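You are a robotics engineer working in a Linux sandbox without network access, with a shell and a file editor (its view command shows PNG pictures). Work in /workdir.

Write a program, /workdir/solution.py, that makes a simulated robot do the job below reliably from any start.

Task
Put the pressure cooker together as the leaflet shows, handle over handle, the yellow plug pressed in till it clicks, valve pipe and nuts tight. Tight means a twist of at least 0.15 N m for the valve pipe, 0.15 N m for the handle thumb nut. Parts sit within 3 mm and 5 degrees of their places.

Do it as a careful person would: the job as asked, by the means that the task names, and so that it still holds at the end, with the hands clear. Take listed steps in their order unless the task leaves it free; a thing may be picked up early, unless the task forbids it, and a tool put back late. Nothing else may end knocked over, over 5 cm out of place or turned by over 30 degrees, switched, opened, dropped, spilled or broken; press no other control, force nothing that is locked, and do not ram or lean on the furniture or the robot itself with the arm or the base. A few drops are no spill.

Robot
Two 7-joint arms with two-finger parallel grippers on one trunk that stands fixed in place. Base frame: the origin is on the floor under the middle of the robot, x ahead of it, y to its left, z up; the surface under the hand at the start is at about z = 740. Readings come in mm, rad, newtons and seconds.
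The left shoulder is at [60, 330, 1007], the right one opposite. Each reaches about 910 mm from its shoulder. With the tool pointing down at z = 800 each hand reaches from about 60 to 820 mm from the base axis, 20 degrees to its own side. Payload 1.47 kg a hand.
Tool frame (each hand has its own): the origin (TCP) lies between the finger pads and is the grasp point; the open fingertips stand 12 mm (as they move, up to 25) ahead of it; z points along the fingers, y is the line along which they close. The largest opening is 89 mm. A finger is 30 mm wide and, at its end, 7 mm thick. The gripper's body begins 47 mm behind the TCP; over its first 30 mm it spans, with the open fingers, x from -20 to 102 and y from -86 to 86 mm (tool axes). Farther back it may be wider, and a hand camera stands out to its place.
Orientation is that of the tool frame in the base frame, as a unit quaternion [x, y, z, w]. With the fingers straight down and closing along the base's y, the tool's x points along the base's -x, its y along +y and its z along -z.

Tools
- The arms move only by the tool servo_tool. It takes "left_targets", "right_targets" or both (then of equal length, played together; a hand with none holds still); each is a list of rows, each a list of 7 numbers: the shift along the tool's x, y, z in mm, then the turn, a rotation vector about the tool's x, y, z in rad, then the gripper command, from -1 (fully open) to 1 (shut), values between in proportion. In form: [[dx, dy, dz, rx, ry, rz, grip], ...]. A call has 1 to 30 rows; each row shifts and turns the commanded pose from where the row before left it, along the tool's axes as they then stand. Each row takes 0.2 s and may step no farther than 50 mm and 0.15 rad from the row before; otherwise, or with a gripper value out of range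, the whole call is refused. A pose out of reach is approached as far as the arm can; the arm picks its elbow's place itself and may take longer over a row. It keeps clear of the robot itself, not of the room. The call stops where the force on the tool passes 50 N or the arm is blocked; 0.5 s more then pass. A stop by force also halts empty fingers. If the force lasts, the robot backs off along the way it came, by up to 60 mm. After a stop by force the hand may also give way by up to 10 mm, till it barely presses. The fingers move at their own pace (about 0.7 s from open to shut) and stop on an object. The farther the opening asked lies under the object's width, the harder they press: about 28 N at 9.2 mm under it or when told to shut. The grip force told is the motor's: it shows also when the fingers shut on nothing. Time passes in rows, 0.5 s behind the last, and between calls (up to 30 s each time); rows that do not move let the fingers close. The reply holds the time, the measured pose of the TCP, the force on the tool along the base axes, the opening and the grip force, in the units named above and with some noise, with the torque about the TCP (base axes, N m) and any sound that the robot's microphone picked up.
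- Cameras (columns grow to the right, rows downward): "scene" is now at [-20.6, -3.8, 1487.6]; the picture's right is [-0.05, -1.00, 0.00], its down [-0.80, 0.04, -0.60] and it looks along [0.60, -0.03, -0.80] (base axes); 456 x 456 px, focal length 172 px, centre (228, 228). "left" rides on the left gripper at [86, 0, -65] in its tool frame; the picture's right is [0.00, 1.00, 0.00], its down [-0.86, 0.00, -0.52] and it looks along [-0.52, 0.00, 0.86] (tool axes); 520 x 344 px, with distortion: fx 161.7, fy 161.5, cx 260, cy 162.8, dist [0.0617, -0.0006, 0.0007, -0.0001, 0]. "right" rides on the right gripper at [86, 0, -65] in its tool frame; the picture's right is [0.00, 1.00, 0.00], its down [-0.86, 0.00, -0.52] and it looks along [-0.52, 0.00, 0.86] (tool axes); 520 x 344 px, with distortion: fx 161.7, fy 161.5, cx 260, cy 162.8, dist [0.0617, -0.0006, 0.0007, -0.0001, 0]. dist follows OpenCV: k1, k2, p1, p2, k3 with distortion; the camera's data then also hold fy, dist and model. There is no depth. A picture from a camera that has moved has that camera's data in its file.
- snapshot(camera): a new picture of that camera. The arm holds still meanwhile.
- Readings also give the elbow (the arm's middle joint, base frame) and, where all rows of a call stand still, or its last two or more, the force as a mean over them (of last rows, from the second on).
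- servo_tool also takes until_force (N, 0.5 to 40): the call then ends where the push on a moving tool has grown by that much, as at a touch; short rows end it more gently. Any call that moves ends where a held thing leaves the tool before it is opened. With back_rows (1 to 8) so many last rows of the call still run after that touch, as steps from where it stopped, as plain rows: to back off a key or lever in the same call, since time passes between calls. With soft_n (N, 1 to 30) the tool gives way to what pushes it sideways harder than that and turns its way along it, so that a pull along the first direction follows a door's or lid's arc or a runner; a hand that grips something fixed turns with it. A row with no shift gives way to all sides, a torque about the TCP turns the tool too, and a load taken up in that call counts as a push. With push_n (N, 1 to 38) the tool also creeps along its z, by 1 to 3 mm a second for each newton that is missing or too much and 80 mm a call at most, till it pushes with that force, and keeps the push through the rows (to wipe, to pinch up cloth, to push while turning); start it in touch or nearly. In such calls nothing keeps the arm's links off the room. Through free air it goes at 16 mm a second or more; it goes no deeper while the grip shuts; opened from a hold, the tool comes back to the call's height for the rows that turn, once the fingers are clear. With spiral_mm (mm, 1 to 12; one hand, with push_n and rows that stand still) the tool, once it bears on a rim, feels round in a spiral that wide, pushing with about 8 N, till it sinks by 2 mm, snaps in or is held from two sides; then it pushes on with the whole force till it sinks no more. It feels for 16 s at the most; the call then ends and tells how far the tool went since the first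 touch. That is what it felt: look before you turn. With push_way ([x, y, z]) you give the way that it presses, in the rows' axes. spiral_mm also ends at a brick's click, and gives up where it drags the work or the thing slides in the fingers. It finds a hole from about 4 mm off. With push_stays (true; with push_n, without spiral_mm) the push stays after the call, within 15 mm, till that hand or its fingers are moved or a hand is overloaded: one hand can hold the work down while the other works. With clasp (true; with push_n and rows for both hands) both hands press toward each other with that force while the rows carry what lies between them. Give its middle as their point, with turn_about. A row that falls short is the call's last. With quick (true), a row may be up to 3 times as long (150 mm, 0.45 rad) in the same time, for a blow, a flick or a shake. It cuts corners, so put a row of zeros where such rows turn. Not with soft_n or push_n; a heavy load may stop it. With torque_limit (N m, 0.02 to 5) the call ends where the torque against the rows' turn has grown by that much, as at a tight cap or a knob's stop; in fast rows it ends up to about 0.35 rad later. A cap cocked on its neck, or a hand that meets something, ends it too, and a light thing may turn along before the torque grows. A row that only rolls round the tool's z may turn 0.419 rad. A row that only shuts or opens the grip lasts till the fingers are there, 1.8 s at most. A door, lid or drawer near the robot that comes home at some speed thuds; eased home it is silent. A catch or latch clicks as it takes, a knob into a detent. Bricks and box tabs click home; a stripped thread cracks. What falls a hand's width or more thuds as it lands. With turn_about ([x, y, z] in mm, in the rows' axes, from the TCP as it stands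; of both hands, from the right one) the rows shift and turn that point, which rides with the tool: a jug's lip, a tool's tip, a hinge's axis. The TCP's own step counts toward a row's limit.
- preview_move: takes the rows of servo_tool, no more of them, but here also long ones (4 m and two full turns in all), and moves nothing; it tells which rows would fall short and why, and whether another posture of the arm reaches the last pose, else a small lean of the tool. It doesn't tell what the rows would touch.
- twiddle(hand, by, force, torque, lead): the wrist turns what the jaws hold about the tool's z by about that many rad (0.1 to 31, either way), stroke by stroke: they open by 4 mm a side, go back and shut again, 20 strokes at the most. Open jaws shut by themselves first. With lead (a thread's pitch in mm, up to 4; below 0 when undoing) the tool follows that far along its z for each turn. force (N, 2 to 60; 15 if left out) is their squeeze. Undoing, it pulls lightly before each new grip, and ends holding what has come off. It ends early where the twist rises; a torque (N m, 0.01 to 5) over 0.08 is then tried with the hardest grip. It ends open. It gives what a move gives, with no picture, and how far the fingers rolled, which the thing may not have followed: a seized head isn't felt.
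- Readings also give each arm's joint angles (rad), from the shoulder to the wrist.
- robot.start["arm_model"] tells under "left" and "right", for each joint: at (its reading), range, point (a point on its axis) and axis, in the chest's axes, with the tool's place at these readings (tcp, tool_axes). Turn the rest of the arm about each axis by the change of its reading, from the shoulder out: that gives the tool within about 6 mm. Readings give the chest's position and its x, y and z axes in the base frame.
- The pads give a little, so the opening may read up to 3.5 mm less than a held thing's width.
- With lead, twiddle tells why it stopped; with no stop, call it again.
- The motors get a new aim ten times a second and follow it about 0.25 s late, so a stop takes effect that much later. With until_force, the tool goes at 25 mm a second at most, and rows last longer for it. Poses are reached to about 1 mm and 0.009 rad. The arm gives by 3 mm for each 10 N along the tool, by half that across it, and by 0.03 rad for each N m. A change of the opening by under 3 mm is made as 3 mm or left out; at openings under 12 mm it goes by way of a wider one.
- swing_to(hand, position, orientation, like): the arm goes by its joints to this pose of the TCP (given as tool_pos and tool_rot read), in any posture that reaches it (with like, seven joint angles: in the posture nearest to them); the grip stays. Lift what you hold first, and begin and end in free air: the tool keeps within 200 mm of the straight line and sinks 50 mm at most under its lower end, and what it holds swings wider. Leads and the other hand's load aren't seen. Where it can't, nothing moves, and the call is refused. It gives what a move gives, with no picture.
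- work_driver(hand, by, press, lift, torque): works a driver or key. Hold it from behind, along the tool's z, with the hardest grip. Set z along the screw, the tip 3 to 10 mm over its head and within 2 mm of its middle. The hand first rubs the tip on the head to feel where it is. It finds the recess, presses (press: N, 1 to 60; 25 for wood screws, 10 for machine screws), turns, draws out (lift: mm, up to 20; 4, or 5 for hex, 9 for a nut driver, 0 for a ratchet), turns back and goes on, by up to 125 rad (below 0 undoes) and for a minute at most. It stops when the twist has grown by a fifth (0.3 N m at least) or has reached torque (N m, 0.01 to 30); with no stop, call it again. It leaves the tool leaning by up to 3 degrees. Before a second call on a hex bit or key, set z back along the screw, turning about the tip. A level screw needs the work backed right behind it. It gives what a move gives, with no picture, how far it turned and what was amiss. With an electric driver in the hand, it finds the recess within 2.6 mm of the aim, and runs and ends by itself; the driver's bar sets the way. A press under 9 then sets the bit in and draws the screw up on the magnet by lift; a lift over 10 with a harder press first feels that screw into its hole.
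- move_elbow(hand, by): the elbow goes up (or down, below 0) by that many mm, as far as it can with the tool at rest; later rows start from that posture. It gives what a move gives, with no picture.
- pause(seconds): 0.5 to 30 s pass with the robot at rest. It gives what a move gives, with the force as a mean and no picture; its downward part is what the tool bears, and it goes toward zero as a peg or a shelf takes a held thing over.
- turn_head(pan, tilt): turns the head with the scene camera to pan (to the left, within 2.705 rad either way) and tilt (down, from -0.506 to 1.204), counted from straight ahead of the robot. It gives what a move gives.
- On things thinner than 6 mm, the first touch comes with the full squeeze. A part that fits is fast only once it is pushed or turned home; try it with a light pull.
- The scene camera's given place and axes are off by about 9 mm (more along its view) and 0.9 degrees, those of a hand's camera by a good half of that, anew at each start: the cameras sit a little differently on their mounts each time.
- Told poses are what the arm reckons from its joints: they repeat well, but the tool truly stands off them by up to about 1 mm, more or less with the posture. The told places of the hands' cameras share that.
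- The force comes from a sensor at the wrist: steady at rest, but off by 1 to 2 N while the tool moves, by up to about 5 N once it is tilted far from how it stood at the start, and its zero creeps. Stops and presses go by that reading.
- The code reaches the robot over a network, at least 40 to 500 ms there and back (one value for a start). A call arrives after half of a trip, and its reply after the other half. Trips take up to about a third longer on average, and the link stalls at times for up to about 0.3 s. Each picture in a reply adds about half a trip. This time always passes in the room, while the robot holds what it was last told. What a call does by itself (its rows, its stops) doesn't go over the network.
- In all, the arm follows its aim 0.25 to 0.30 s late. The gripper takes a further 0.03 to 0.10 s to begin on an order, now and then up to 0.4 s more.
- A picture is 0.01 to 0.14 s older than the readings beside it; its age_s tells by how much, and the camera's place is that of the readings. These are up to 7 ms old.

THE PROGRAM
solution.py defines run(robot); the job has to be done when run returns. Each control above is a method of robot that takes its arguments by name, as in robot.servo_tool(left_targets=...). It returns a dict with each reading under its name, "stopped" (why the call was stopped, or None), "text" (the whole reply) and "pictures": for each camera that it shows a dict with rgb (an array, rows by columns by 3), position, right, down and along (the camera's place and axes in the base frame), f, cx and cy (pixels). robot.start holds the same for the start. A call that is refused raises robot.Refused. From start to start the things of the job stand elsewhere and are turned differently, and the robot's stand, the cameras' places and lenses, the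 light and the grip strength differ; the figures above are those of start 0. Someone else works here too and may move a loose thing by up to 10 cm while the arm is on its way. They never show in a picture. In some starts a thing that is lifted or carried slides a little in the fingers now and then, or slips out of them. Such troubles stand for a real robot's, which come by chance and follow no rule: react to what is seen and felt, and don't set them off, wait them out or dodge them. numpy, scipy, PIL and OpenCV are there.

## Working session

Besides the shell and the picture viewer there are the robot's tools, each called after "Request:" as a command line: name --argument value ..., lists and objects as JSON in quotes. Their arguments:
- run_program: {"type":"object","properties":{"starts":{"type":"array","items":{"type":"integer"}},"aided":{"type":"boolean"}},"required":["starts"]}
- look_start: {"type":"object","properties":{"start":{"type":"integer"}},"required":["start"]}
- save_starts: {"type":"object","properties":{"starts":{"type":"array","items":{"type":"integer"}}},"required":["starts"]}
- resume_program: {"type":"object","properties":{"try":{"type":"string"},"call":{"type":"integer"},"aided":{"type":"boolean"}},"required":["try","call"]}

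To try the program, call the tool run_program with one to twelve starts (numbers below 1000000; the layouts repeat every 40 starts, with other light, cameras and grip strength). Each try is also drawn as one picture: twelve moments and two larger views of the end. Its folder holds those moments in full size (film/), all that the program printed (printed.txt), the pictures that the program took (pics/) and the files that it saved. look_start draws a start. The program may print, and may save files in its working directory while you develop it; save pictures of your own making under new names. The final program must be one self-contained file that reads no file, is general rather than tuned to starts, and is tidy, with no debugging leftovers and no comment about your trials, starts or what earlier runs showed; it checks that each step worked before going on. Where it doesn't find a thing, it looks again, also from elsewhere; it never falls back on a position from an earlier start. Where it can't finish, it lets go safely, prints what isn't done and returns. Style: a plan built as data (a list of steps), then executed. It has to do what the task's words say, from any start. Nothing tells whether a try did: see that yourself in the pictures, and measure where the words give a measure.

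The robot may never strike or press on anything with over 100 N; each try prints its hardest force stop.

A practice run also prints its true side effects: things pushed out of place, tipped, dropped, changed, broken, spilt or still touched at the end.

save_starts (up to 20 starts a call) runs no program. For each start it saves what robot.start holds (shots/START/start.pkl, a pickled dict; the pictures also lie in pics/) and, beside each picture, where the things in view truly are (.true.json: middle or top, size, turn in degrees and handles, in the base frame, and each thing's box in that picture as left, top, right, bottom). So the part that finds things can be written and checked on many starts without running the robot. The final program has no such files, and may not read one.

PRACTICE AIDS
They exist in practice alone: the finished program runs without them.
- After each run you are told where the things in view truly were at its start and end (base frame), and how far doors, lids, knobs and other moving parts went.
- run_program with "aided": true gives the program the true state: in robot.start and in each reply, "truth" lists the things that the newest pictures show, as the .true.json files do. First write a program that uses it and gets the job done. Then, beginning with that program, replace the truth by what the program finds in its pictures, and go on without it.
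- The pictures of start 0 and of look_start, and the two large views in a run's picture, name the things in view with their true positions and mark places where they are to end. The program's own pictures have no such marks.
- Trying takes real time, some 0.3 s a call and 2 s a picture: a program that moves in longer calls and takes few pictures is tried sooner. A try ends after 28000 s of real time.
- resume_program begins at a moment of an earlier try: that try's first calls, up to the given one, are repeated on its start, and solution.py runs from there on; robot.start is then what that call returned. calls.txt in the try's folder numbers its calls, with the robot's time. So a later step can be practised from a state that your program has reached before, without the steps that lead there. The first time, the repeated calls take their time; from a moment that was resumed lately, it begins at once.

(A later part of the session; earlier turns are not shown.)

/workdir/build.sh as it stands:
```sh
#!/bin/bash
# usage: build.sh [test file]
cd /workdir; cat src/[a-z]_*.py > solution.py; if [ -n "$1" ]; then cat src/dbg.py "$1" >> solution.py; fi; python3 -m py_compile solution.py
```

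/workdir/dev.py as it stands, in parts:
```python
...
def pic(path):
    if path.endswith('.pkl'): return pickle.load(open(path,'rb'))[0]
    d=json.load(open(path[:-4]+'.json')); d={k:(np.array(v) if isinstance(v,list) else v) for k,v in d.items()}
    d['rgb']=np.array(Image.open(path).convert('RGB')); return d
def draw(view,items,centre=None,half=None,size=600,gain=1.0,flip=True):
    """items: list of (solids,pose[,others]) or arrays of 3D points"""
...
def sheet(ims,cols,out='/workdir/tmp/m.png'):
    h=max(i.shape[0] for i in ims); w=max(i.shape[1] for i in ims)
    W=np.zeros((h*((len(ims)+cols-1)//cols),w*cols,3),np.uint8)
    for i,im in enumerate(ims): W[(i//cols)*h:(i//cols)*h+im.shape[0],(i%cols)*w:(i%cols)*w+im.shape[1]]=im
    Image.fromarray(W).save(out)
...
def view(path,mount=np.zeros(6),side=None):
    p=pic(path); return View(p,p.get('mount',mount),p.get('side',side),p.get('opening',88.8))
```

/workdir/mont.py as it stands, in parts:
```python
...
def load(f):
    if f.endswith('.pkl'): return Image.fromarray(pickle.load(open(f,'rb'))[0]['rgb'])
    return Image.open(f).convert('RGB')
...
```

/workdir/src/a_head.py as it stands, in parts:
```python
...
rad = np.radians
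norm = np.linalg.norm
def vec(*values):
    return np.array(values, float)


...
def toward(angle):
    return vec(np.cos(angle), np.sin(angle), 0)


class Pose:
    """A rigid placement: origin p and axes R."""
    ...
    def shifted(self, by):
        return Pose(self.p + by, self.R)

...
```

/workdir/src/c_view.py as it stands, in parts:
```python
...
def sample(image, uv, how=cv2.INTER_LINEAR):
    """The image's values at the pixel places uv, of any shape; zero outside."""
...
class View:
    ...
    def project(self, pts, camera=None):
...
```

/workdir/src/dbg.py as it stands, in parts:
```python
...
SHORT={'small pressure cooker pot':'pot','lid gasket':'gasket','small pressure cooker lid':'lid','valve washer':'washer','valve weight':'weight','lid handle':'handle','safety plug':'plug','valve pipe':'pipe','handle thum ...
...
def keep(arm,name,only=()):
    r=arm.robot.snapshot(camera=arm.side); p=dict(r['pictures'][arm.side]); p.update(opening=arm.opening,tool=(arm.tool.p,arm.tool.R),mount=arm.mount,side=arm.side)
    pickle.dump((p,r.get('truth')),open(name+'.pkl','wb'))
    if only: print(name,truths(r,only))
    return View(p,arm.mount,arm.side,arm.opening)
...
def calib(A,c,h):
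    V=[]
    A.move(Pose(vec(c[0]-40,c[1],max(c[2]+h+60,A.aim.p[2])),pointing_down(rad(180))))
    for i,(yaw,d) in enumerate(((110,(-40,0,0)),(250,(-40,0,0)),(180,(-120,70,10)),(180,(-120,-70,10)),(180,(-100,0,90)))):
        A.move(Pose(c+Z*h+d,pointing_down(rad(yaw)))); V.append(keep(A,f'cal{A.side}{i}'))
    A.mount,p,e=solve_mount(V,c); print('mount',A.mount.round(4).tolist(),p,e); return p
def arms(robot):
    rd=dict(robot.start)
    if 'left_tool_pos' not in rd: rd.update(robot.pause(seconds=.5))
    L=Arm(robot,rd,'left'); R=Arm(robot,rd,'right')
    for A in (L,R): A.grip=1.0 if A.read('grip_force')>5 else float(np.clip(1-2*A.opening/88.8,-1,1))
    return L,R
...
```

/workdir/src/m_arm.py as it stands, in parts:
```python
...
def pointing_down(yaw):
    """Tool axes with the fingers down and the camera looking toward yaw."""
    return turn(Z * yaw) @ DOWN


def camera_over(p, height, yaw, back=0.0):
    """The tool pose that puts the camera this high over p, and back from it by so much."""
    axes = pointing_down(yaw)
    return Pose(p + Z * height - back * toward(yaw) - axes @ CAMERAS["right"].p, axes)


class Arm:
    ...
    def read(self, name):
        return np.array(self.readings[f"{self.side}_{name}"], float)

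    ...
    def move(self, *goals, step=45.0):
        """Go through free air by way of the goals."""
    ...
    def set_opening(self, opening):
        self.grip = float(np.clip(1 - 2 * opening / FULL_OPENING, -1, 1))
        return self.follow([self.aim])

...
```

Request:
resume_program --try "023_start3" --call 408 --aided true

```text
start 3: the program ran to its end; ended at 767 s after 45 calls; force stops 0; side effects: cooker nut0 is still touched; picture: runs/024_start3/film.png
truly, at the start (base frame, mm): small pressure cooker pot middle [678.0, -44.0, 805.0], turned -160.0 degrees; lid gasket middle [665.0, -335.0, 756.0], turned -90.0 degrees; small pressure cooker lid middle [658.0, 340.0, 767.0], turned 166.0 degrees; valve washer middle [690.0, -300.0, 753.0], turned -90.0 degrees; valve weight middle [625.0, -335.0, 757.0], turned -90.0 degrees; lid handle middle [511.0, 377.0, 753.0], turned -104.0 degrees; safety plug middle [515.0, -335.0, 754.0], turned -90.0 degrees; valve pipe middle [685.0, -370.0, 759.0], turned -90.0 degrees; handle thumb nut middle [484.0, -273.0, 752.0], turned -23.0 degrees; handle thumb nut middle [525.0, -405.0, 752.0], turned -32.0 degrees; beige tray middle [615.0, -335.0, 746.0], turned -90.0 degrees
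truly, at the end (base frame, mm): small pressure cooker pot middle [456.0, -37.0, 805.0], turned 94.0 degrees; small pressure cooker lid middle [461.0, -83.0, 876.0], turned 89.0 degrees; valve washer middle [461.0, -106.0, 890.0], turned -159.0 degrees; valve weight middle [461.0, -106.0, 919.0], turned -175.0 degrees; lid handle middle [462.0, 52.0, 879.0], turned 89.0 degrees; safety plug middle [460.0, -156.0, 884.0], turned 179.0 degrees; valve pipe middle [460.0, -106.0, 907.0], turned -174.0 degrees; handle thumb nut middle [462.0, -12.0, 890.0], turned 122.0 degrees; brown tray middle [632.0, 347.0, 746.0], turned -104.0 degrees; beige tray middle [615.0, -335.0, 746.0], turned -90.0 degrees
start 666.6 [457.2 -12.4 926.6] F [-0.4  0.1 -0.5] Tz -0.01 w 21.6 
back 669.2 [457.8 -13.2 924.1] F [-0.5 -1.9 -0.2] Tz -0.01 w 21.6 
    ([457.0, -13.0, 899.0], 106.0, 1) ([528.0, -20.0, 876.0], 175.0, 0) j7 -1.504
fwd 672.6 [458.  -12.4 924.6] F [ 0.   0.4 -0.5] Tz -0.01 w 21.6 
    ([457.0, -13.0, 899.0], -146.0, 1) ([528.0, -20.0, 876.0], 174.0, 0) j7 2.838
fwd 680.9 [457.4 -12.7 923. ] F [ 0.2  0.6 -0.5] Tz 0.01 w 22.0 
fwd 688.3 [458.3 -13.1 921.5] F [ 0.2  0.6 -0.3] Tz -0.02 w 21.1 
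fwd 696.5 [457.4 -12.6 921.6] F [ 0.2  0.1 -0.7] Tz 0.01 w 22.0 
    ([458.0, -12.0, 894.0], 178.0, 0) ([528.0, -19.0, 877.0], 174.0, 0) j7 2.838
fwd 704.7 [458.2 -12.9 921. ] F [-0.3  0.6 -0.6] Tz -0.02 w 21.6 
fwd 712.4 [457.4 -12.6 919.8] F [-1.9  0.4 -0.3] Tz 0.02 w 22.0 
fwd 719.8 [458.  -13.  919.1] F [-0.2  0.7 -0.5] Tz -0.01 w 22.0 
    ([458.0, -13.0, 892.0], 141.0, 0) ([528.0, -20.0, 877.0], 174.0, 0) j7 2.836
fwd 729.0 [457.6 -12.5 918.5] F [-0.7  0.1 -0.5] Tz -0.03 w 21.6 
fwd 736.4 [457.7 -13.2 917.9] F [ 0.1  0.9 -0.5] Tz 0.02 w 22.0 
fwd 743.0 [458.5 -14.7 917.5] F [ 1.3 -1.6 -0.6] Tz -0.08 w 21.1 stopped in row 8 (right hand): the torque grew by the amount asked; the commanded pose is now the measured one
    ([459.0, -15.0, 890.0], -148.0, 0) ([530.0, -18.0, 877.0], 178.0, 0) j7 0.946
tight 748.9 [457.7 -12.7 917.6] F [ 0.1 -3.3  0.4] Tz -0.12 w 21.1 stopped in row 2 (right hand): the torque grew by the amount asked; the commanded pose is now the measured one
    ([459.0, -13.0, 890.0], -159.0, 0) ([524.0, -41.0, 877.0], 157.0, 0) j7 0.625
tight 754.4 [457.1  -9.8 917.5] F [ 1.1  1.1 -0.5] Tz 0.05 w 22.0 
    ([460.0, -11.0, 890.0], 171.0, 0) ([511.0, -60.0, 876.0], 136.0, 0) j7 0.96
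tight 760.2 [457.   -9.9 917.8] F [ 1.2  1.8 -0.5] Tz 0.2 w 21.1 
    ([462.0, -11.0, 890.0], 152.0, 0) ([495.0, -74.0, 877.0], 118.0, 0) j7 0.965
tight 766.4 [457.2 -10.9 917.7] F [ 0.2 -1.1  0.2] Tz 0.1 w 21.1 
    ([462.0, -12.0, 890.0], 122.0, 0) ([461.0, -83.0, 876.0], 89.0, 0) j7 0.969
```

```bash
cd /workdir && cat > tmp/t1.py <<'EOF'
exec(open('/workdir/dev.py').read())
ims=[]
for s in (0,1,2,5,8,11,17,23,30,33,34,39):
    v=view(f'shots/{s}/pics/000_scene.png'); 
    xs=np.arange(1000,350,-2.5); ys=np.arange(620,-680,-2.5)
    P=np.stack([*np.meshgrid(xs,ys,indexing='ij'),np.full((len(xs),len(ys)),745)],-1)
    ims.append(sample(v.rgb,v.project(P),cv2.INTER_CUBIC).clip(0,255).astype(np.uint8))
sheet(ims,3)
EOF
python3 tmp/t1.py
```

```text
(no output)
```

View /workdir/tmp/m.png

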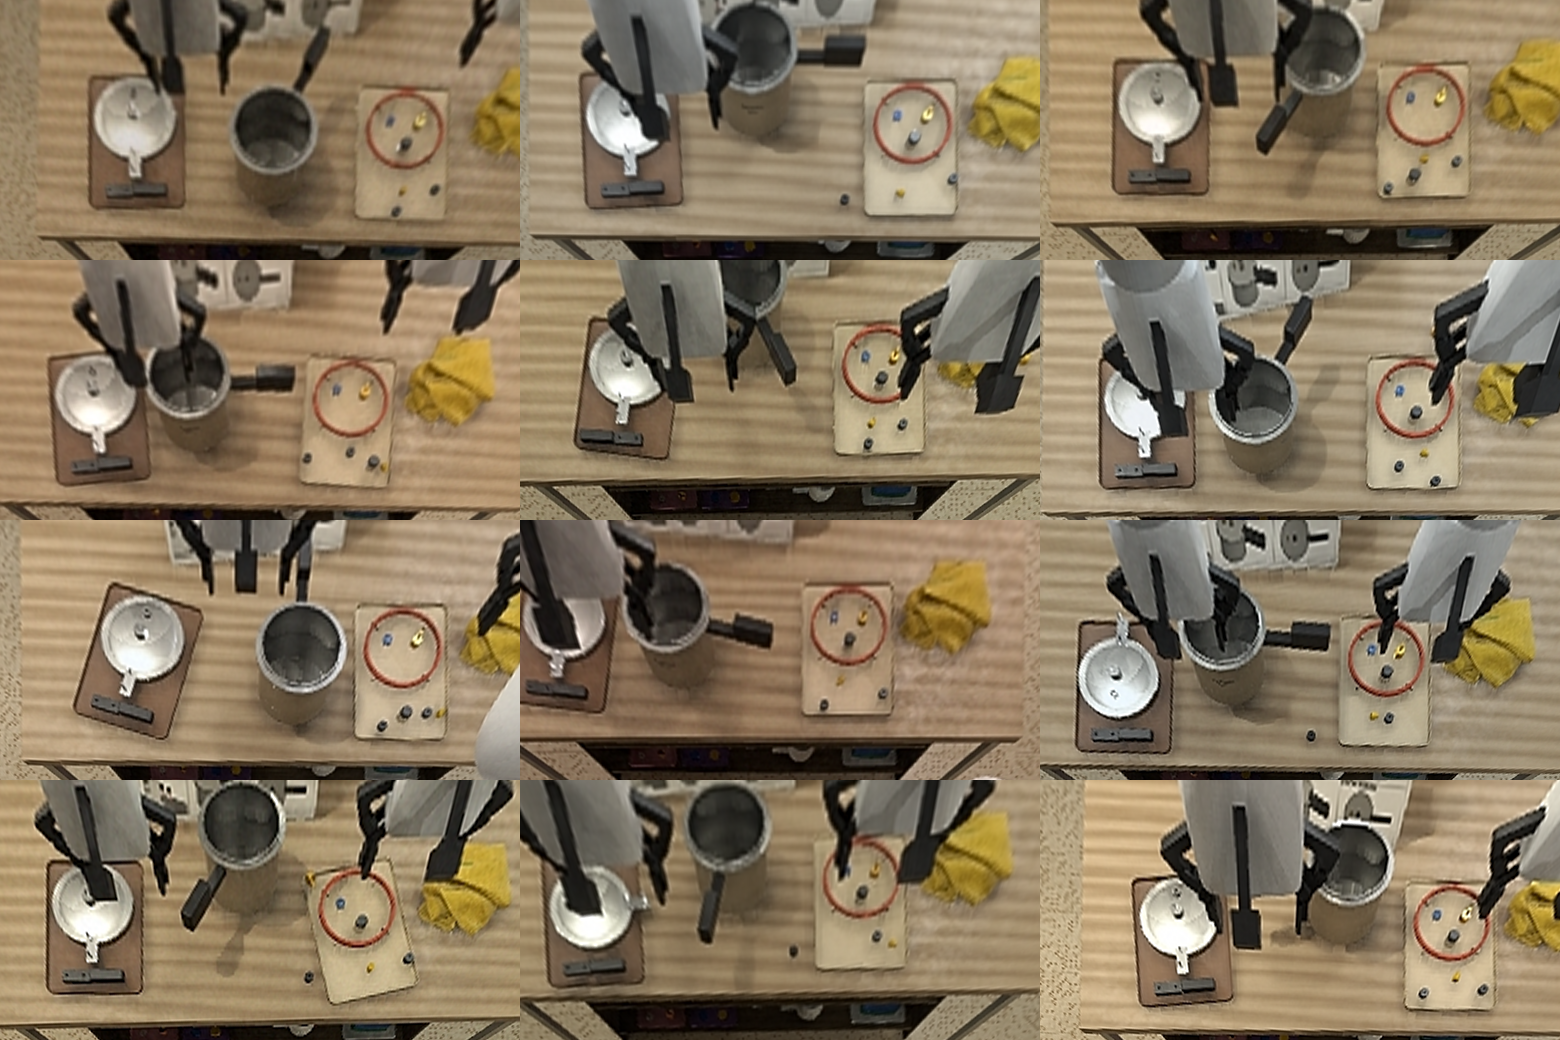

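```bash
cd /workdir && cat > tmp/x1.py <<'EOF'
def run(robot):
    L,R=arms(robot)
    T={}
    def note(r):
        for t in r.get('truth',[]):
            if t['name'] in SHORT: T[SHORT[t['name']]+('' if 'nut' not in t['name'] else str(int(t['centre'][1])))]=t
    note(robot.start)
    L.move(camera_over(vec(620,320,740),330,rad(180),-40)); R.move(camera_over(vec(620,-300,740),330,rad(180),-40))
    keep(L,'surveyL'); keep(R,'surveyR')
    for n in ('surveyL','surveyR'): note({'truth':pickle.load(open(n+'.pkl','rb'))[1]})
    R.move(camera_over(vec(640,-80,740),340,rad(200),-20)); keep(R,'surveyM')
    note({'truth':pickle.load(open('surveyM.pkl','rb'))[1]})
    c=vec(*T['gasket']['centre'][:2],752)
    R.move(Pose(c+(-40,0,200),pointing_down(rad(180))))
    calib(R,c,85)
    R.set_opening(40)
    for k,t in T.items():
        if k in('pot','lid','gasket','handle'): continue
        p=vec(*t['centre'])
        yaw=rad(180) if p[1]<-230 else rad(235) if p[0]<700 else rad(180)
        G=camera_over(p,140,yaw,15)
        if p[1]>-230:
            R.move(R.aim.shifted(Z*(910-R.aim.p[2])),G.shifted(Z*(910-G.p[2])))
            if norm(G.p[:2]-(vec(*T['pot']['centre'])-70.5*toward(rad(T['pot']['yaw'])))[:2])<170: G=R.aim
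        try: R.move(G)
        except Trouble as e: print(e)
        keep(R,'near_'+k)
        if p[1]>-230: R.move(R.aim.shifted(Z*(912-R.aim.p[2])))
    t=T['lid']; p=vec(*t['centre'])-23.5*toward(rad(t['yaw']))
    L.move(camera_over(p,175,rad(180),15)); keep(L,'near_lid')
    t=T['handle']; L.move(camera_over(vec(*t['centre']),190,rad(200),15)); keep(L,'near_handle')
EOF
./build.sh tmp/x1.py
```

```text
(no output)
```

Request:
run_program --starts '[41,42,45,47,48,51,57,70,73,74,76,56]' --aided true

```text
start 41: the program ran to its end; ended at 48 s after 37 calls; force stops 0; side effects: none; picture: runs/025_start41/film.png
truly, at the start (base frame, mm): small pressure cooker pot middle [727.0, -32.0, 805.0], turned -91.0 degrees; lid gasket middle [660.0, -343.0, 756.0], turned -89.0 degrees; small pressure cooker lid middle [657.0, 343.0, 767.0], turned -177.0 degrees; valve washer middle [685.0, -308.0, 753.0], turned -89.0 degrees; valve weight middle [620.0, -344.0, 757.0], turned -89.0 degrees; lid handle middle [505.0, 335.0, 753.0], turned -87.0 degrees; safety plug middle [498.0, -316.0, 752.0], turned 70.0 degrees; valve pipe middle [681.0, -378.0, 759.0], turned -89.0 degrees; handle thumb nut middle [483.0, -182.0, 748.0], turned -134.0 degrees; handle thumb nut middle [530.0, -442.0, 752.0], turned -147.0 degrees; beige tray middle [610.0, -344.0, 746.0], turned -89.0 degrees
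truly, at the end (base frame, mm): small pressure cooker pot middle [727.0, -32.0, 805.0], turned -91.0 degrees; lid gasket middle [660.0, -343.0, 756.0], turned -89.0 degrees; small pressure cooker lid middle [657.0, 343.0, 767.0], turned -177.0 degrees; valve weight middle [620.0, -344.0, 757.0], turned -89.0 degrees; lid handle middle [505.0, 335.0, 753.0], turned -87.0 degrees; safety plug middle [498.0, -316.0, 752.0], turned 70.0 degrees; handle thumb nut middle [530.0, -442.0, 752.0], turned -147.0 degrees; beige tray middle [610.0, -344.0, 746.0], turned -89.0 degrees; brown tray middle [630.0, 341.0, 746.0], turned -87.0 degrees; yellow t-shirt middle [712.0, -600.0, 762.0], its own corners (two of the hem, then the upper outer ends) [[661.0, -623.0, 743.0], [716.0, -594.0, 742.0], [744.0, -662.0, 741.0], [668.0, -485.0, 741.0]], the middle of its top edge [757.0, -565.0, 742.0], 22% lying open
mount [2.7683, 2.4909, 5.2843, 0.0047, -0.0059, -0.0063] [ 660.  -342.7  752. ] 0.12729135889900514

start 42: the program ran to its end; ended at 50 s after 35 calls; force stops 0; side effects: none; picture: runs/025_start42/film.png
truly, at the start (base frame, mm): small pressure cooker pot middle [679.0, -33.0, 805.0], turned 147.0 degrees; lid gasket middle [715.0, -335.0, 756.0], turned -90.0 degrees; small pressure cooker lid middle [706.0, 313.0, 767.0], turned 179.0 degrees; valve washer middle [740.0, -300.0, 753.0], turned -90.0 degrees; valve weight middle [544.0, -305.0, 757.0], turned -158.0 degrees; lid handle middle [554.0, 315.0, 753.0], turned -91.0 degrees; safety plug middle [590.0, -332.0, 752.0], turned 89.0 degrees; valve pipe middle [735.0, -370.0, 759.0], turned -90.0 degrees; handle thumb nut middle [520.0, -245.0, 752.0], turned -101.0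 degrees; handle thumb nut middle [582.0, -411.0, 752.0], turned 102.0 degrees
truly, at the end (base frame, mm): small pressure cooker pot middle [679.0, -33.0, 805.0], turned 147.0 degrees; lid gasket middle [715.0, -335.0, 756.0], turned -90.0 degrees; small pressure cooker lid middle [706.0, 313.0, 767.0], turned 179.0 degrees; valve weight middle [544.0, -305.0, 757.0], turned -158.0 degrees; lid handle middle [554.0, 315.0, 753.0], turned -91.0 degrees; safety plug middle [590.0, -332.0, 752.0], turned 89.0 degrees; handle thumb nut middle [520.0, -245.0, 752.0], turned -101.0 degrees; handle thumb nut middle [582.0, -411.0, 752.0], turned 102.0 degrees; beige tray middle [665.0, -335.0, 746.0], turned -90.0 degrees; brown tray middle [679.0, 314.0, 746.0], turned -91.0 degrees; yellow t-shirt middle [761.0, -601.0, 762.0], its own corners (two of the hem, then the upper outer ends) [[711.0, -624.0, 743.0], [766.0, -595.0, 742.0], [794.0, -662.0, 741.0], [718.0, -486.0, 741.0]], the middle of its top edge [807.0, -565.0, 742.0], 22% lying open
mount [-2.1814, -0.3131, -6.006, 0.004, 0.0116, -0.0059] [ 714.5 -335.7  752. ] 0.11075523319895286

start 45: the program ran to its end; ended at 59 s after 39 calls; force stops 0; side effects: none; picture: runs/025_start45/film.png
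truly, at the start (base frame, mm): small pressure cooker pot middle [617.0, 77.0, 805.0], turned -90.0 degrees; lid gasket middle [660.0, -243.0, 756.0], turned -93.0 degrees; small pressure cooker lid middle [640.0, 395.0, 767.0], turned -175.0 degrees; valve washer middle [687.0, -210.0, 753.0], turned -93.0 degrees; valve weight middle [498.0, -299.0, 757.0], turned 99.0 degrees; lid handle middle [489.0, 381.0, 753.0], turned -85.0 degrees; safety plug middle [490.0, -331.0, 752.0], turned -159.0 degrees; valve pipe middle [678.0, -279.0, 759.0], turned -93.0 degrees; handle thumb nut middle [511.0, -137.0, 752.0], turned 35.0 degrees; handle thumb nut middle [527.0, -245.0, 752.0], turned 14.0 degrees
truly, at the end (base frame, mm): small pressure cooker pot middle [617.0, 77.0, 805.0], turned -90.0 degrees; lid gasket middle [660.0, -243.0, 756.0], turned -93.0 degrees; small pressure cooker lid middle [640.0, 395.0, 767.0], turned -175.0 degrees; valve weight middle [498.0, -299.0, 757.0], turned 99.0 degrees; lid handle middle [489.0, 381.0, 753.0], turned -85.0 degrees; safety plug middle [490.0, -331.0, 752.0], turned -159.0 degrees; handle thumb nut middle [511.0, -137.0, 752.0], turned 35.0 degrees; handle thumb nut middle [527.0, -245.0, 752.0], turned 14.0 degrees; beige tray middle [610.0, -241.0, 746.0], turned -93.0 degrees; brown tray middle [613.0, 392.0, 746.0], turned -85.0 degrees; yellow t-shirt middle [712.0, -500.0, 762.0], its own corners (two of the hem, then the upper outer ends) [[661.0, -523.0, 743.0], [716.0, -494.0, 742.0], [744.0, -562.0, 741.0], [668.0, -385.0, 741.0]], the middle of its top edge [757.0, -465.0, 742.0], 22% lying open
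mount [3.1219, -5.9147, 4.0287, -0.0024, -0.0045, 0.0036] [ 660.9 -243.1  752. ] 0.13623483839079487

start 47: the program ran to its end; ended at 66 s after 39 calls; force stops 0; side effects: none; picture: runs/025_start47/film.png
truly, at the start (base frame, mm): small pressure cooker pot middle [674.0, -9.0, 805.0], turned -15.0 degrees; lid gasket middle [715.0, -335.0, 756.0], turned -90.0 degrees; small pressure cooker lid middle [694.0, 283.0, 767.0], turned 179.0 degrees; valve washer middle [740.0, -300.0, 753.0], turned -90.0 degrees; valve weight middle [675.0, -335.0, 757.0], turned -90.0 degrees; lid handle middle [542.0, 284.0, 753.0], turned -91.0 degrees; safety plug middle [561.0, -358.0, 752.0], turned -177.0 degrees; valve pipe middle [825.0, -193.0, 751.0], turned -154.0 degrees; handle thumb nut middle [534.0, -183.0, 748.0], turned 26.0 degrees; handle thumb nut middle [560.0, -395.0, 752.0], turned -90.0 degrees; brown tray middle [667.0, 283.0, 746.0], turned -91.0 degrees
truly, at the end (base frame, mm): small pressure cooker pot middle [674.0, -9.0, 805.0], turned -15.0 degrees; lid gasket middle [715.0, -335.0, 756.0], turned -90.0 degrees; small pressure cooker lid middle [694.0, 283.0, 767.0], turned 179.0 degrees; valve weight middle [675.0, -335.0, 757.0], turned -90.0 degrees; lid handle middle [542.0, 284.0, 753.0], turned -91.0 degrees; safety plug middle [561.0, -358.0, 752.0], turned -177.0 degrees; handle thumb nut middle [534.0, -183.0, 748.0], turned 26.0 degrees; handle thumb nut middle [560.0, -395.0, 752.0], turned -90.0 degrees; beige tray middle [665.0, -335.0, 746.0], turned -90.0 degrees; brown tray middle [667.0, 283.0, 746.0], turned -91.0 degrees; yellow t-shirt middle [762.0, -600.0, 762.0], its own corners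 (two of the hem, then the upper outer ends) [[711.0, -623.0, 743.0], [766.0, -594.0, 742.0], [794.0, -662.0, 741.0], [718.0, -485.0, 741.0]], the middle of its top edge [807.0, -565.0, 742.0], 22% lying open
mount [1.2676, 1.3391, -10.5742, -0.0062, -0.0058, -0.0085] [ 714.7 -335.   752. ] 0.12004790185115537

start 48: the program ran to its end; ended at 57 s after 35 calls; force stops 0; side effects: none; picture: runs/025_start48/film.png
truly, at the start (base frame, mm): small pressure cooker pot middle [747.0, 16.0, 805.0], turned -155.0 degrees; lid gasket middle [715.0, -285.0, 756.0], turned -90.0 degrees; small pressure cooker lid middle [701.0, 340.0, 767.0], turned 172.0 degrees; valve washer middle [740.0, -250.0, 753.0], turned -90.0 degrees; valve weight middle [675.0, -285.0, 757.0], turned -90.0 degrees; lid handle middle [548.0, 387.0, 753.0], turned 86.0 degrees; safety plug middle [575.0, -264.0, 752.0], turned -40.0 degrees; valve pipe middle [735.0, -320.0, 759.0], turned -90.0 degrees; handle thumb nut middle [522.0, -253.0, 752.0], turned 104.0 degrees; handle thumb nut middle [568.0, -339.0, 752.0], turned 88.0 degrees
truly, at the end (base frame, mm): small pressure cooker pot middle [747.0, 16.0, 805.0], turned -155.0 degrees; lid gasket middle [715.0, -285.0, 756.0], turned -90.0 degrees; small pressure cooker lid middle [701.0, 340.0, 767.0], turned 172.0 degrees; valve weight middle [675.0, -285.0, 757.0], turned -90.0 degrees; lid handle middle [548.0, 387.0, 753.0], turned 86.0 degrees; safety plug middle [575.0, -264.0, 752.0], turned -40.0 degrees; handle thumb nut middle [522.0, -253.0, 752.0], turned 104.0 degrees; handle thumb nut middle [568.0, -339.0, 752.0], turned 88.0 degrees; beige tray middle [665.0, -285.0, 746.0], turned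 -90.0 degrees; brown tray middle [674.0, 344.0, 746.0], turned -98.0 degrees; yellow t-shirt middle [762.0, -550.0, 762.0], its own corners (two of the hem, then the upper outer ends) [[711.0, -573.0, 743.0], [766.0, -544.0, 742.0], [794.0, -612.0, 741.0], [718.0, -435.0, 741.0]], the middle of its top edge [807.0, -515.0, 742.0], 22% lying open
mount [7.3734, 1.0657, -0.5483, 0.0005, 0.0013, 0.0007] [ 714.3 -285.4  752. ] 0.164586372489477

start 51: the program ran to its end; ended at 46 s after 35 calls; force stops 0; side effects: none; picture: runs/025_start51/film.png
truly, at the start (base frame, mm): small pressure cooker pot middle [639.0, 63.0, 805.0], turned -29.0 degrees; lid gasket middle [665.0, -285.0, 756.0], turned -90.0 degrees; small pressure cooker lid middle [648.0, 377.0, 767.0], turned -179.0 degrees; valve washer middle [690.0, -250.0, 753.0], turned -90.0 degrees; valve weight middle [625.0, -285.0, 757.0], turned -90.0 degrees; lid handle middle [496.0, 375.0, 753.0], turned -89.0 degrees; safety plug middle [534.0, -311.0, 752.0], turned -123.0 degrees; valve pipe middle [829.0, -345.0, 751.0], turned 37.0 degrees; handle thumb nut middle [464.0, -335.0, 752.0], turned -132.0 degrees; handle thumb nut middle [501.0, -247.0, 752.0], turned -101.0 degrees
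truly, at the end (base frame, mm): small pressure cooker pot middle [639.0, 63.0, 805.0], turned -29.0 degrees; lid gasket middle [665.0, -285.0, 756.0], turned -90.0 degrees; small pressure cooker lid middle [648.0, 377.0, 767.0], turned -179.0 degrees; lid handle middle [496.0, 375.0, 753.0], turned -89.0 degrees; safety plug middle [534.0, -311.0, 752.0], turned -123.0 degrees; handle thumb nut middle [464.0, -335.0, 752.0], turned -132.0 degrees; handle thumb nut middle [501.0, -247.0, 752.0], turned -101.0 degrees; beige tray middle [615.0, -285.0, 746.0], turned -90.0 degrees; brown tray middle [621.0, 377.0, 746.0], turned -89.0 degrees; yellow t-shirt middle [712.0, -550.0, 762.0], its own corners (two of the hem, then the upper outer ends) [[661.0, -573.0, 743.0], [716.0, -544.0, 742.0], [744.0, -612.0, 741.0], [668.0, -435.0, 741.0]], the middle of its top edge [757.0, -515.0, 742.0], 22% lying open
mount [4.6783, 0.6091, -3.1235, -0.003, -0.0003, 0.004] [ 665.5 -285.2  752. ] 0.14661305610374956

start 57: the program ran to its end; ended at 55 s after 35 calls; force stops 0; side effects: none; picture: runs/025_start57/film.png
truly, at the start (base frame, mm): small pressure cooker pot middle [643.0, -123.0, 805.0], turned -2.0 degrees; lid gasket middle [665.0, -385.0, 756.0], turned -90.0 degrees; small pressure cooker lid middle [664.0, 250.0, 767.0], turned 163.0 degrees; valve washer middle [690.0, -350.0, 753.0], turned -90.0 degrees; valve weight middle [505.0, -390.0, 757.0], turned 145.0 degrees; lid handle middle [518.0, 294.0, 753.0], turned -107.0 degrees; safety plug middle [512.0, -481.0, 752.0], turned -45.0 degrees; valve pipe middle [685.0, -420.0, 759.0], turned -90.0 degrees; handle thumb nut middle [478.0, -336.0, 752.0], turned -171.0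 degrees; handle thumb nut middle [510.0, -445.0, 752.0], turned -90.0 degrees; beige tray middle [615.0, -385.0, 746.0], turned -90.0 degrees
truly, at the end (base frame, mm): small pressure cooker pot middle [643.0, -123.0, 805.0], turned -2.0 degrees; lid gasket middle [665.0, -385.0, 756.0], turned -90.0 degrees; small pressure cooker lid middle [664.0, 250.0, 767.0], turned 163.0 degrees; valve weight middle [505.0, -390.0, 757.0], turned 145.0 degrees; lid handle middle [518.0, 294.0, 753.0], turned -107.0 degrees; safety plug middle [512.0, -481.0, 752.0], turned -45.0 degrees; handle thumb nut middle [478.0, -336.0, 752.0], turned -171.0 degrees; handle thumb nut middle [510.0, -445.0, 752.0], turned -90.0 degrees; beige tray middle [615.0, -385.0, 746.0], turned -90.0 degrees; brown tray middle [638.0, 258.0, 746.0], turned -107.0 degrees; yellow t-shirt middle [711.0, -651.0, 762.0], its own corners (two of the hem, then the upper outer ends) [[661.0, -674.0, 743.0], [715.0, -645.0, 742.0], [744.0, -712.0, 741.0], [668.0, -536.0, 741.0]], the middle of its top edge [757.0, -615.0, 742.0], 22% lying open
mount [1.6613, -2.7814, -12.817, -0.0076, 0.0016, 0.0034] [ 665.  -385.7  752. ] 0.151632878374727

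start 70: the program ran to its end; ended at 53 s after 41 calls; force stops 0; side effects: none; picture: runs/025_start70/film.png
truly, at the start (base frame, mm): small pressure cooker pot middle [635.0, 83.0, 805.0], turned -94.0 degrees; lid gasket middle [665.0, -235.0, 756.0], turned -90.0 degrees; small pressure cooker lid middle [632.0, 429.0, 767.0], turned -4.0 degrees; valve washer middle [690.0, -200.0, 753.0], turned -90.0 degrees; valve weight middle [625.0, -235.0, 757.0], turned -90.0 degrees; lid handle middle [469.0, 421.0, 753.0], turned -91.0 degrees; safety plug middle [523.0, -208.0, 752.0], turned -84.0 degrees; valve pipe middle [685.0, -270.0, 759.0], turned -90.0 degrees; handle thumb nut middle [473.0, -51.0, 748.0], turned 139.0 degrees; handle thumb nut middle [516.0, -244.0, 752.0], turned 101.0 degrees; beige tray middle [615.0, -235.0, 746.0], turned -90.0 degrees
truly, at the end (base frame, mm): small pressure cooker pot middle [635.0, 83.0, 805.0], turned -94.0 degrees; lid gasket middle [665.0, -235.0, 756.0], turned -90.0 degrees; small pressure cooker lid middle [632.0, 429.0, 767.0], turned -4.0 degrees; valve weight middle [625.0, -235.0, 757.0], turned -90.0 degrees; lid handle middle [469.0, 421.0, 753.0], turned -91.0 degrees; safety plug middle [523.0, -208.0, 752.0], turned -84.0 degrees; handle thumb nut middle [473.0, -51.0, 748.0], turned 139.0 degrees; handle thumb nut middle [516.0, -244.0, 752.0], turned 101.0 degrees; beige tray middle [615.0, -235.0, 746.0], turned -90.0 degrees; brown tray middle [594.0, 420.0, 746.0], turned -91.0 degrees; yellow t-shirt middle [712.0, -501.0, 762.0], its own corners (two of the hem, then the upper outer ends) [[661.0, -524.0, 743.0], [716.0, -495.0, 742.0], [744.0, -562.0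, 741.0], [668.0, -386.0, 741.0]], the middle of its top edge [757.0, -465.0, 742.0], 22% lying open
mount [-1.5789, 7.8258, 2.6458, 0.0138, -0.0038, -0.0018] [ 665.  -235.2  752. ] 0.12383043228762519

start 73: the program ran to its end; ended at 48 s after 39 calls; force stops 0; side effects: none; picture: runs/025_start73/film.png
truly, at the start (base frame, mm): small pressure cooker pot middle [692.0, 44.0, 805.0], turned 149.0 degrees; lid gasket middle [664.0, -275.0, 756.0], turned -78.0 degrees; small pressure cooker lid middle [662.0, 379.0, 767.0], turned 179.0 degrees; valve washer middle [681.0, -236.0, 753.0], turned -78.0 degrees; valve weight middle [625.0, -283.0, 757.0], turned -78.0 degrees; lid handle middle [510.0, 382.0, 753.0], turned -91.0 degrees; safety plug middle [517.0, -306.0, 754.0], turned -78.0 degrees; valve pipe middle [734.0, -165.0, 755.0], turned 27.0 degrees; handle thumb nut middle [500.0, -155.0, 748.0], turned -160.0 degrees; handle thumb nut middle [539.0, -402.0, 752.0], turned -105.0 degrees; beige tray middle [615.0, -285.0, 746.0], turned -78.0 degrees
truly, at the end (base frame, mm): small pressure cooker pot middle [692.0, 44.0, 805.0], turned 149.0 degrees; lid gasket middle [664.0, -275.0, 756.0], turned -78.0 degrees; small pressure cooker lid middle [662.0, 379.0, 767.0], turned 179.0 degrees; valve weight middle [625.0, -283.0, 757.0], turned -78.0 degrees; lid handle middle [510.0, 382.0, 753.0], turned -91.0 degrees; safety plug middle [517.0, -306.0, 754.0], turned -78.0 degrees; handle thumb nut middle [500.0, -155.0, 748.0], turned -160.0 degrees; handle thumb nut middle [539.0, -402.0, 752.0], turned -105.0 degrees; beige tray middle [615.0, -285.0, 746.0], turned -78.0 degrees; brown tray middle [635.0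, 380.0, 746.0], turned -91.0 degrees; yellow t-shirt middle [712.0, -551.0, 762.0], its own corners (two of the hem, then the upper outer ends) [[661.0, -574.0, 743.0], [716.0, -545.0, 742.0], [744.0, -612.0, 741.0], [668.0, -436.0, 741.0]], the middle of its top edge [757.0, -515.0, 742.0], 22% lying open
mount [8.4349, 0.2379, -1.2612, -0.0021, 0.0007, -0.0023] [ 663.6 -274.9  752. ] 0.10515251333601938

start 74: the program ran to its end; ended at 54 s after 39 calls; force stops 0; side effects: none; picture: runs/025_start74/film.png
truly, at the start (base frame, mm): small pressure cooker pot middle [661.0, 98.0, 805.0], turned 167.0 degrees; lid gasket middle [715.0, -235.0, 756.0], turned -90.0 degrees; small pressure cooker lid middle [658.0, 406.0, 767.0], turned -87.0 degrees; valve washer middle [740.0, -200.0, 753.0], turned -90.0 degrees; valve weight middle [675.0, -235.0, 757.0], turned -90.0 degrees; lid handle middle [513.0, 426.0, 753.0], turned -88.0 degrees; safety plug middle [558.0, -312.0, 752.0], turned -120.0 degrees; valve pipe middle [735.0, -270.0, 759.0], turned -90.0 degrees; handle thumb nut middle [545.0, -67.0, 748.0], turned -170.0 degrees; handle thumb nut middle [575.0, -272.0, 752.0], turned 105.0 degrees
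truly, at the end (base frame, mm): small pressure cooker pot middle [661.0, 98.0, 805.0], turned 167.0 degrees; lid gasket middle [715.0, -235.0, 756.0], turned -90.0 degrees; small pressure cooker lid middle [658.0, 406.0, 767.0], turned -87.0 degrees; valve weight middle [675.0, -235.0, 757.0], turned -90.0 degrees; lid handle middle [513.0, 426.0, 753.0], turned -88.0 degrees; safety plug middle [558.0, -312.0, 752.0], turned -120.0 degrees; handle thumb nut middle [545.0, -67.0, 748.0], turned -170.0 degrees; handle thumb nut middle [575.0, -272.0, 752.0], turned 105.0 degrees; beige tray middle [665.0, -235.0, 746.0], turned -90.0 degrees; brown tray middle [638.0, 431.0, 746.0], turned -88.0 degrees; yellow t-shirt middle [762.0, -501.0, 762.0], its own corners (two of the hem, then the upper outer ends) [[711.0, -524.0, 743.0], [766.0, -495.0, 742.0], [794.0, -562.0, 741.0], [718.0, -386.0, 741.0]], the middle of its top edge [807.0, -465.0, 742.0], 22% lying open
mount [1.9389, 4.5351, -2.2438, 0.0153, -0.0076, -0.0064] [ 715.3 -236.2  752. ] 0.08722816970214475

start 76: the program ran to its end; ended at 51 s after 35 calls; force stops 0; side effects: none; picture: runs/025_start76/film.png
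truly, at the start (base frame, mm): small pressure cooker pot middle [643.0, 12.0, 805.0], turned -159.0 degrees; lid gasket middle [665.0, -285.0, 756.0], turned -90.0 degrees; small pressure cooker lid middle [656.0, 378.0, 767.0], turned -170.0 degrees; valve washer middle [690.0, -250.0, 753.0], turned -90.0 degrees; valve weight middle [625.0, -285.0, 757.0], turned -90.0 degrees; lid handle middle [507.0, 351.0, 753.0], turned -80.0 degrees; safety plug middle [542.0, -247.0, 752.0], turned -95.0 degrees; valve pipe middle [795.0, -298.0, 751.0], turned -25.0 degrees; handle thumb nut middle [464.0, -287.0, 752.0], turned -95.0 degrees; handle thumb nut middle [510.0, -345.0, 752.0], turned -90.0 degrees; beige tray middle [615.0, -285.0, 746.0], turned -90.0 degrees
truly, at the end (base frame, mm): small pressure cooker pot middle [643.0, 12.0, 805.0], turned -159.0 degrees; lid gasket middle [665.0, -285.0, 756.0], turned -90.0 degrees; small pressure cooker lid middle [656.0, 378.0, 767.0], turned -170.0 degrees; valve weight middle [625.0, -285.0, 757.0], turned -90.0 degrees; lid handle middle [507.0, 351.0, 753.0], turned -80.0 degrees; safety plug middle [542.0, -247.0, 752.0], turned -95.0 degrees; handle thumb nut middle [464.0, -287.0, 752.0], turned -95.0 degrees; handle thumb nut middle [510.0, -345.0, 752.0], turned -90.0 degrees; beige tray middle [615.0, -285.0, 746.0], turned -90.0 degrees; brown tray middle [630.0, 373.0, 746.0], turned -80.0 degrees; yellow t-shirt middle [712.0, -551.0, 762.0], its own corners (two of the hem, then the upper outer ends) [[661.0, -574.0, 743.0], [716.0, -545.0, 742.0], [744.0, -612.0, 741.0], [668.0, -436.0, 741.0]], the middle of its top edge [757.0, -515.0, 742.0], 22% lying open
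mount [-3.9724, -0.8169, 8.1344, -0.0053, -0.0048, -0.0067] [ 665.2 -286.3  752. ] 0.10316507306148034

start 56: the program ran to its end; ended at 48 s after 37 calls; force stops 0; side effects: none; picture: runs/025_start56/film.png
truly, at the start (base frame, mm): small pressure cooker pot middle [700.0, 29.0, 805.0], turned -155.0 degrees; lid gasket middle [715.0, -285.0, 756.0], turned -90.0 degrees; small pressure cooker lid middle [687.0, 373.0, 767.0], turned 174.0 degrees; valve washer middle [740.0, -250.0, 753.0], turned -90.0 degrees; valve weight middle [675.0, -285.0, 757.0], turned -90.0 degrees; lid handle middle [536.0, 389.0, 753.0], turned -96.0 degrees; safety plug middle [568.0, -265.0, 752.0], turned 128.0 degrees; valve pipe middle [735.0, -320.0, 759.0], turned -90.0 degrees; handle thumb nut middle [541.0, -186.0, 752.0], turned 22.0 degrees; handle thumb nut middle [583.0, -340.0, 752.0], turned -69.0 degrees; brown tray middle [660.0, 376.0, 746.0], turned -96.0 degrees
truly, at the end (base frame, mm): small pressure cooker pot middle [700.0, 29.0, 805.0], turned -155.0 degrees; lid gasket middle [715.0, -285.0, 756.0], turned -90.0 degrees; small pressure cooker lid middle [687.0, 373.0, 767.0], turned 174.0 degrees; valve weight middle [675.0, -285.0, 757.0], turned -90.0 degrees; lid handle middle [536.0, 389.0, 753.0], turned -96.0 degrees; safety plug middle [568.0, -265.0, 752.0], turned 128.0 degrees; handle thumb nut middle [541.0, -186.0, 752.0], turned 22.0 degrees; handle thumb nut middle [583.0, -340.0, 752.0], turned -69.0 degrees; beige tray middle [665.0, -285.0, 746.0], turned -90.0 degrees; brown tray middle [660.0, 376.0, 746.0], turned -96.0 degrees; yellow t-shirt middle [762.0, -551.0, 762.0], its own corners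 (two of the hem, then the upper outer ends) [[711.0, -574.0, 743.0], [766.0, -545.0, 742.0], [794.0, -612.0, 741.0], [718.0, -436.0, 741.0]], the middle of its top edge [807.0, -515.0, 742.0], 22% lying open
mount [1.764, 1.6254, 3.9836, 0.0027, -0.0029, -0.0111] [ 716.  -285.8  752. ] 0.10925847999637
```

```bash
cd /workdir && cat > tmp/t1.py <<'EOF'
exec(open('/workdir/dev.py').read())
rows=[]
S=sorted(glob.glob('runs/025_start*'))
for kind,name in (('plug','safety plug'),('pipe','valve pipe'),('washer','valve washer'),('weight','valve weight'),('nut','handle thumb nut')):
    for d in S:
        fs=sorted(glob.glob(f'{d}/near_{kind}*.pkl'))
        if not fs: rows.append(np.zeros((130,130,3),np.uint8)); continue
        p,T=pickle.load(open(fs[0],'rb')); v=view(fs[0])
        c=[t['centre'] for t in T if t['name']==name]
        if not c: rows.append(np.zeros((130,130,3),np.uint8)); continue
        c=min(c,key=lambda q:norm(np.array(q)-v.camera.p))
        rows.append(draw(v,[],centre=c,half=30,size=130))
sheet(rows,12)
EOF
python3 tmp/t1.py
```

```text
(no output)
```

View /workdir/tmp/m.png

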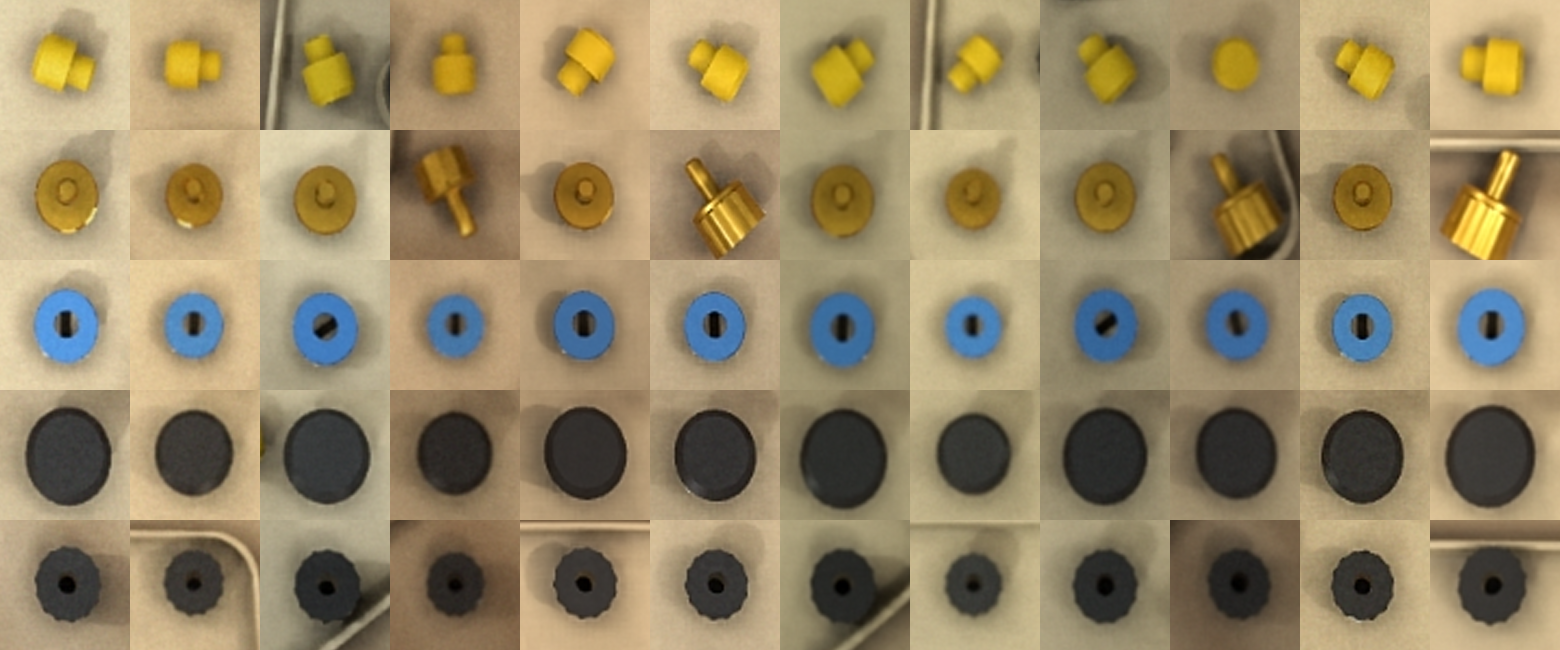

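```bash
cd /workdir && cat > tmp/t2.py <<'EOF'
exec(open('/workdir/dev.py').read())
ims=[]
for s in (45,47,74):
    for n in ('surveyL','surveyM','surveyR'):
        ims.append(pic(f'runs/025_start{s}/{n}.pkl')['rgb'][::-1,::-1])
sheet(ims,3,'/workdir/tmp/m2.png')
EOF
python3 tmp/t2.py
```

```text
(no output)
```

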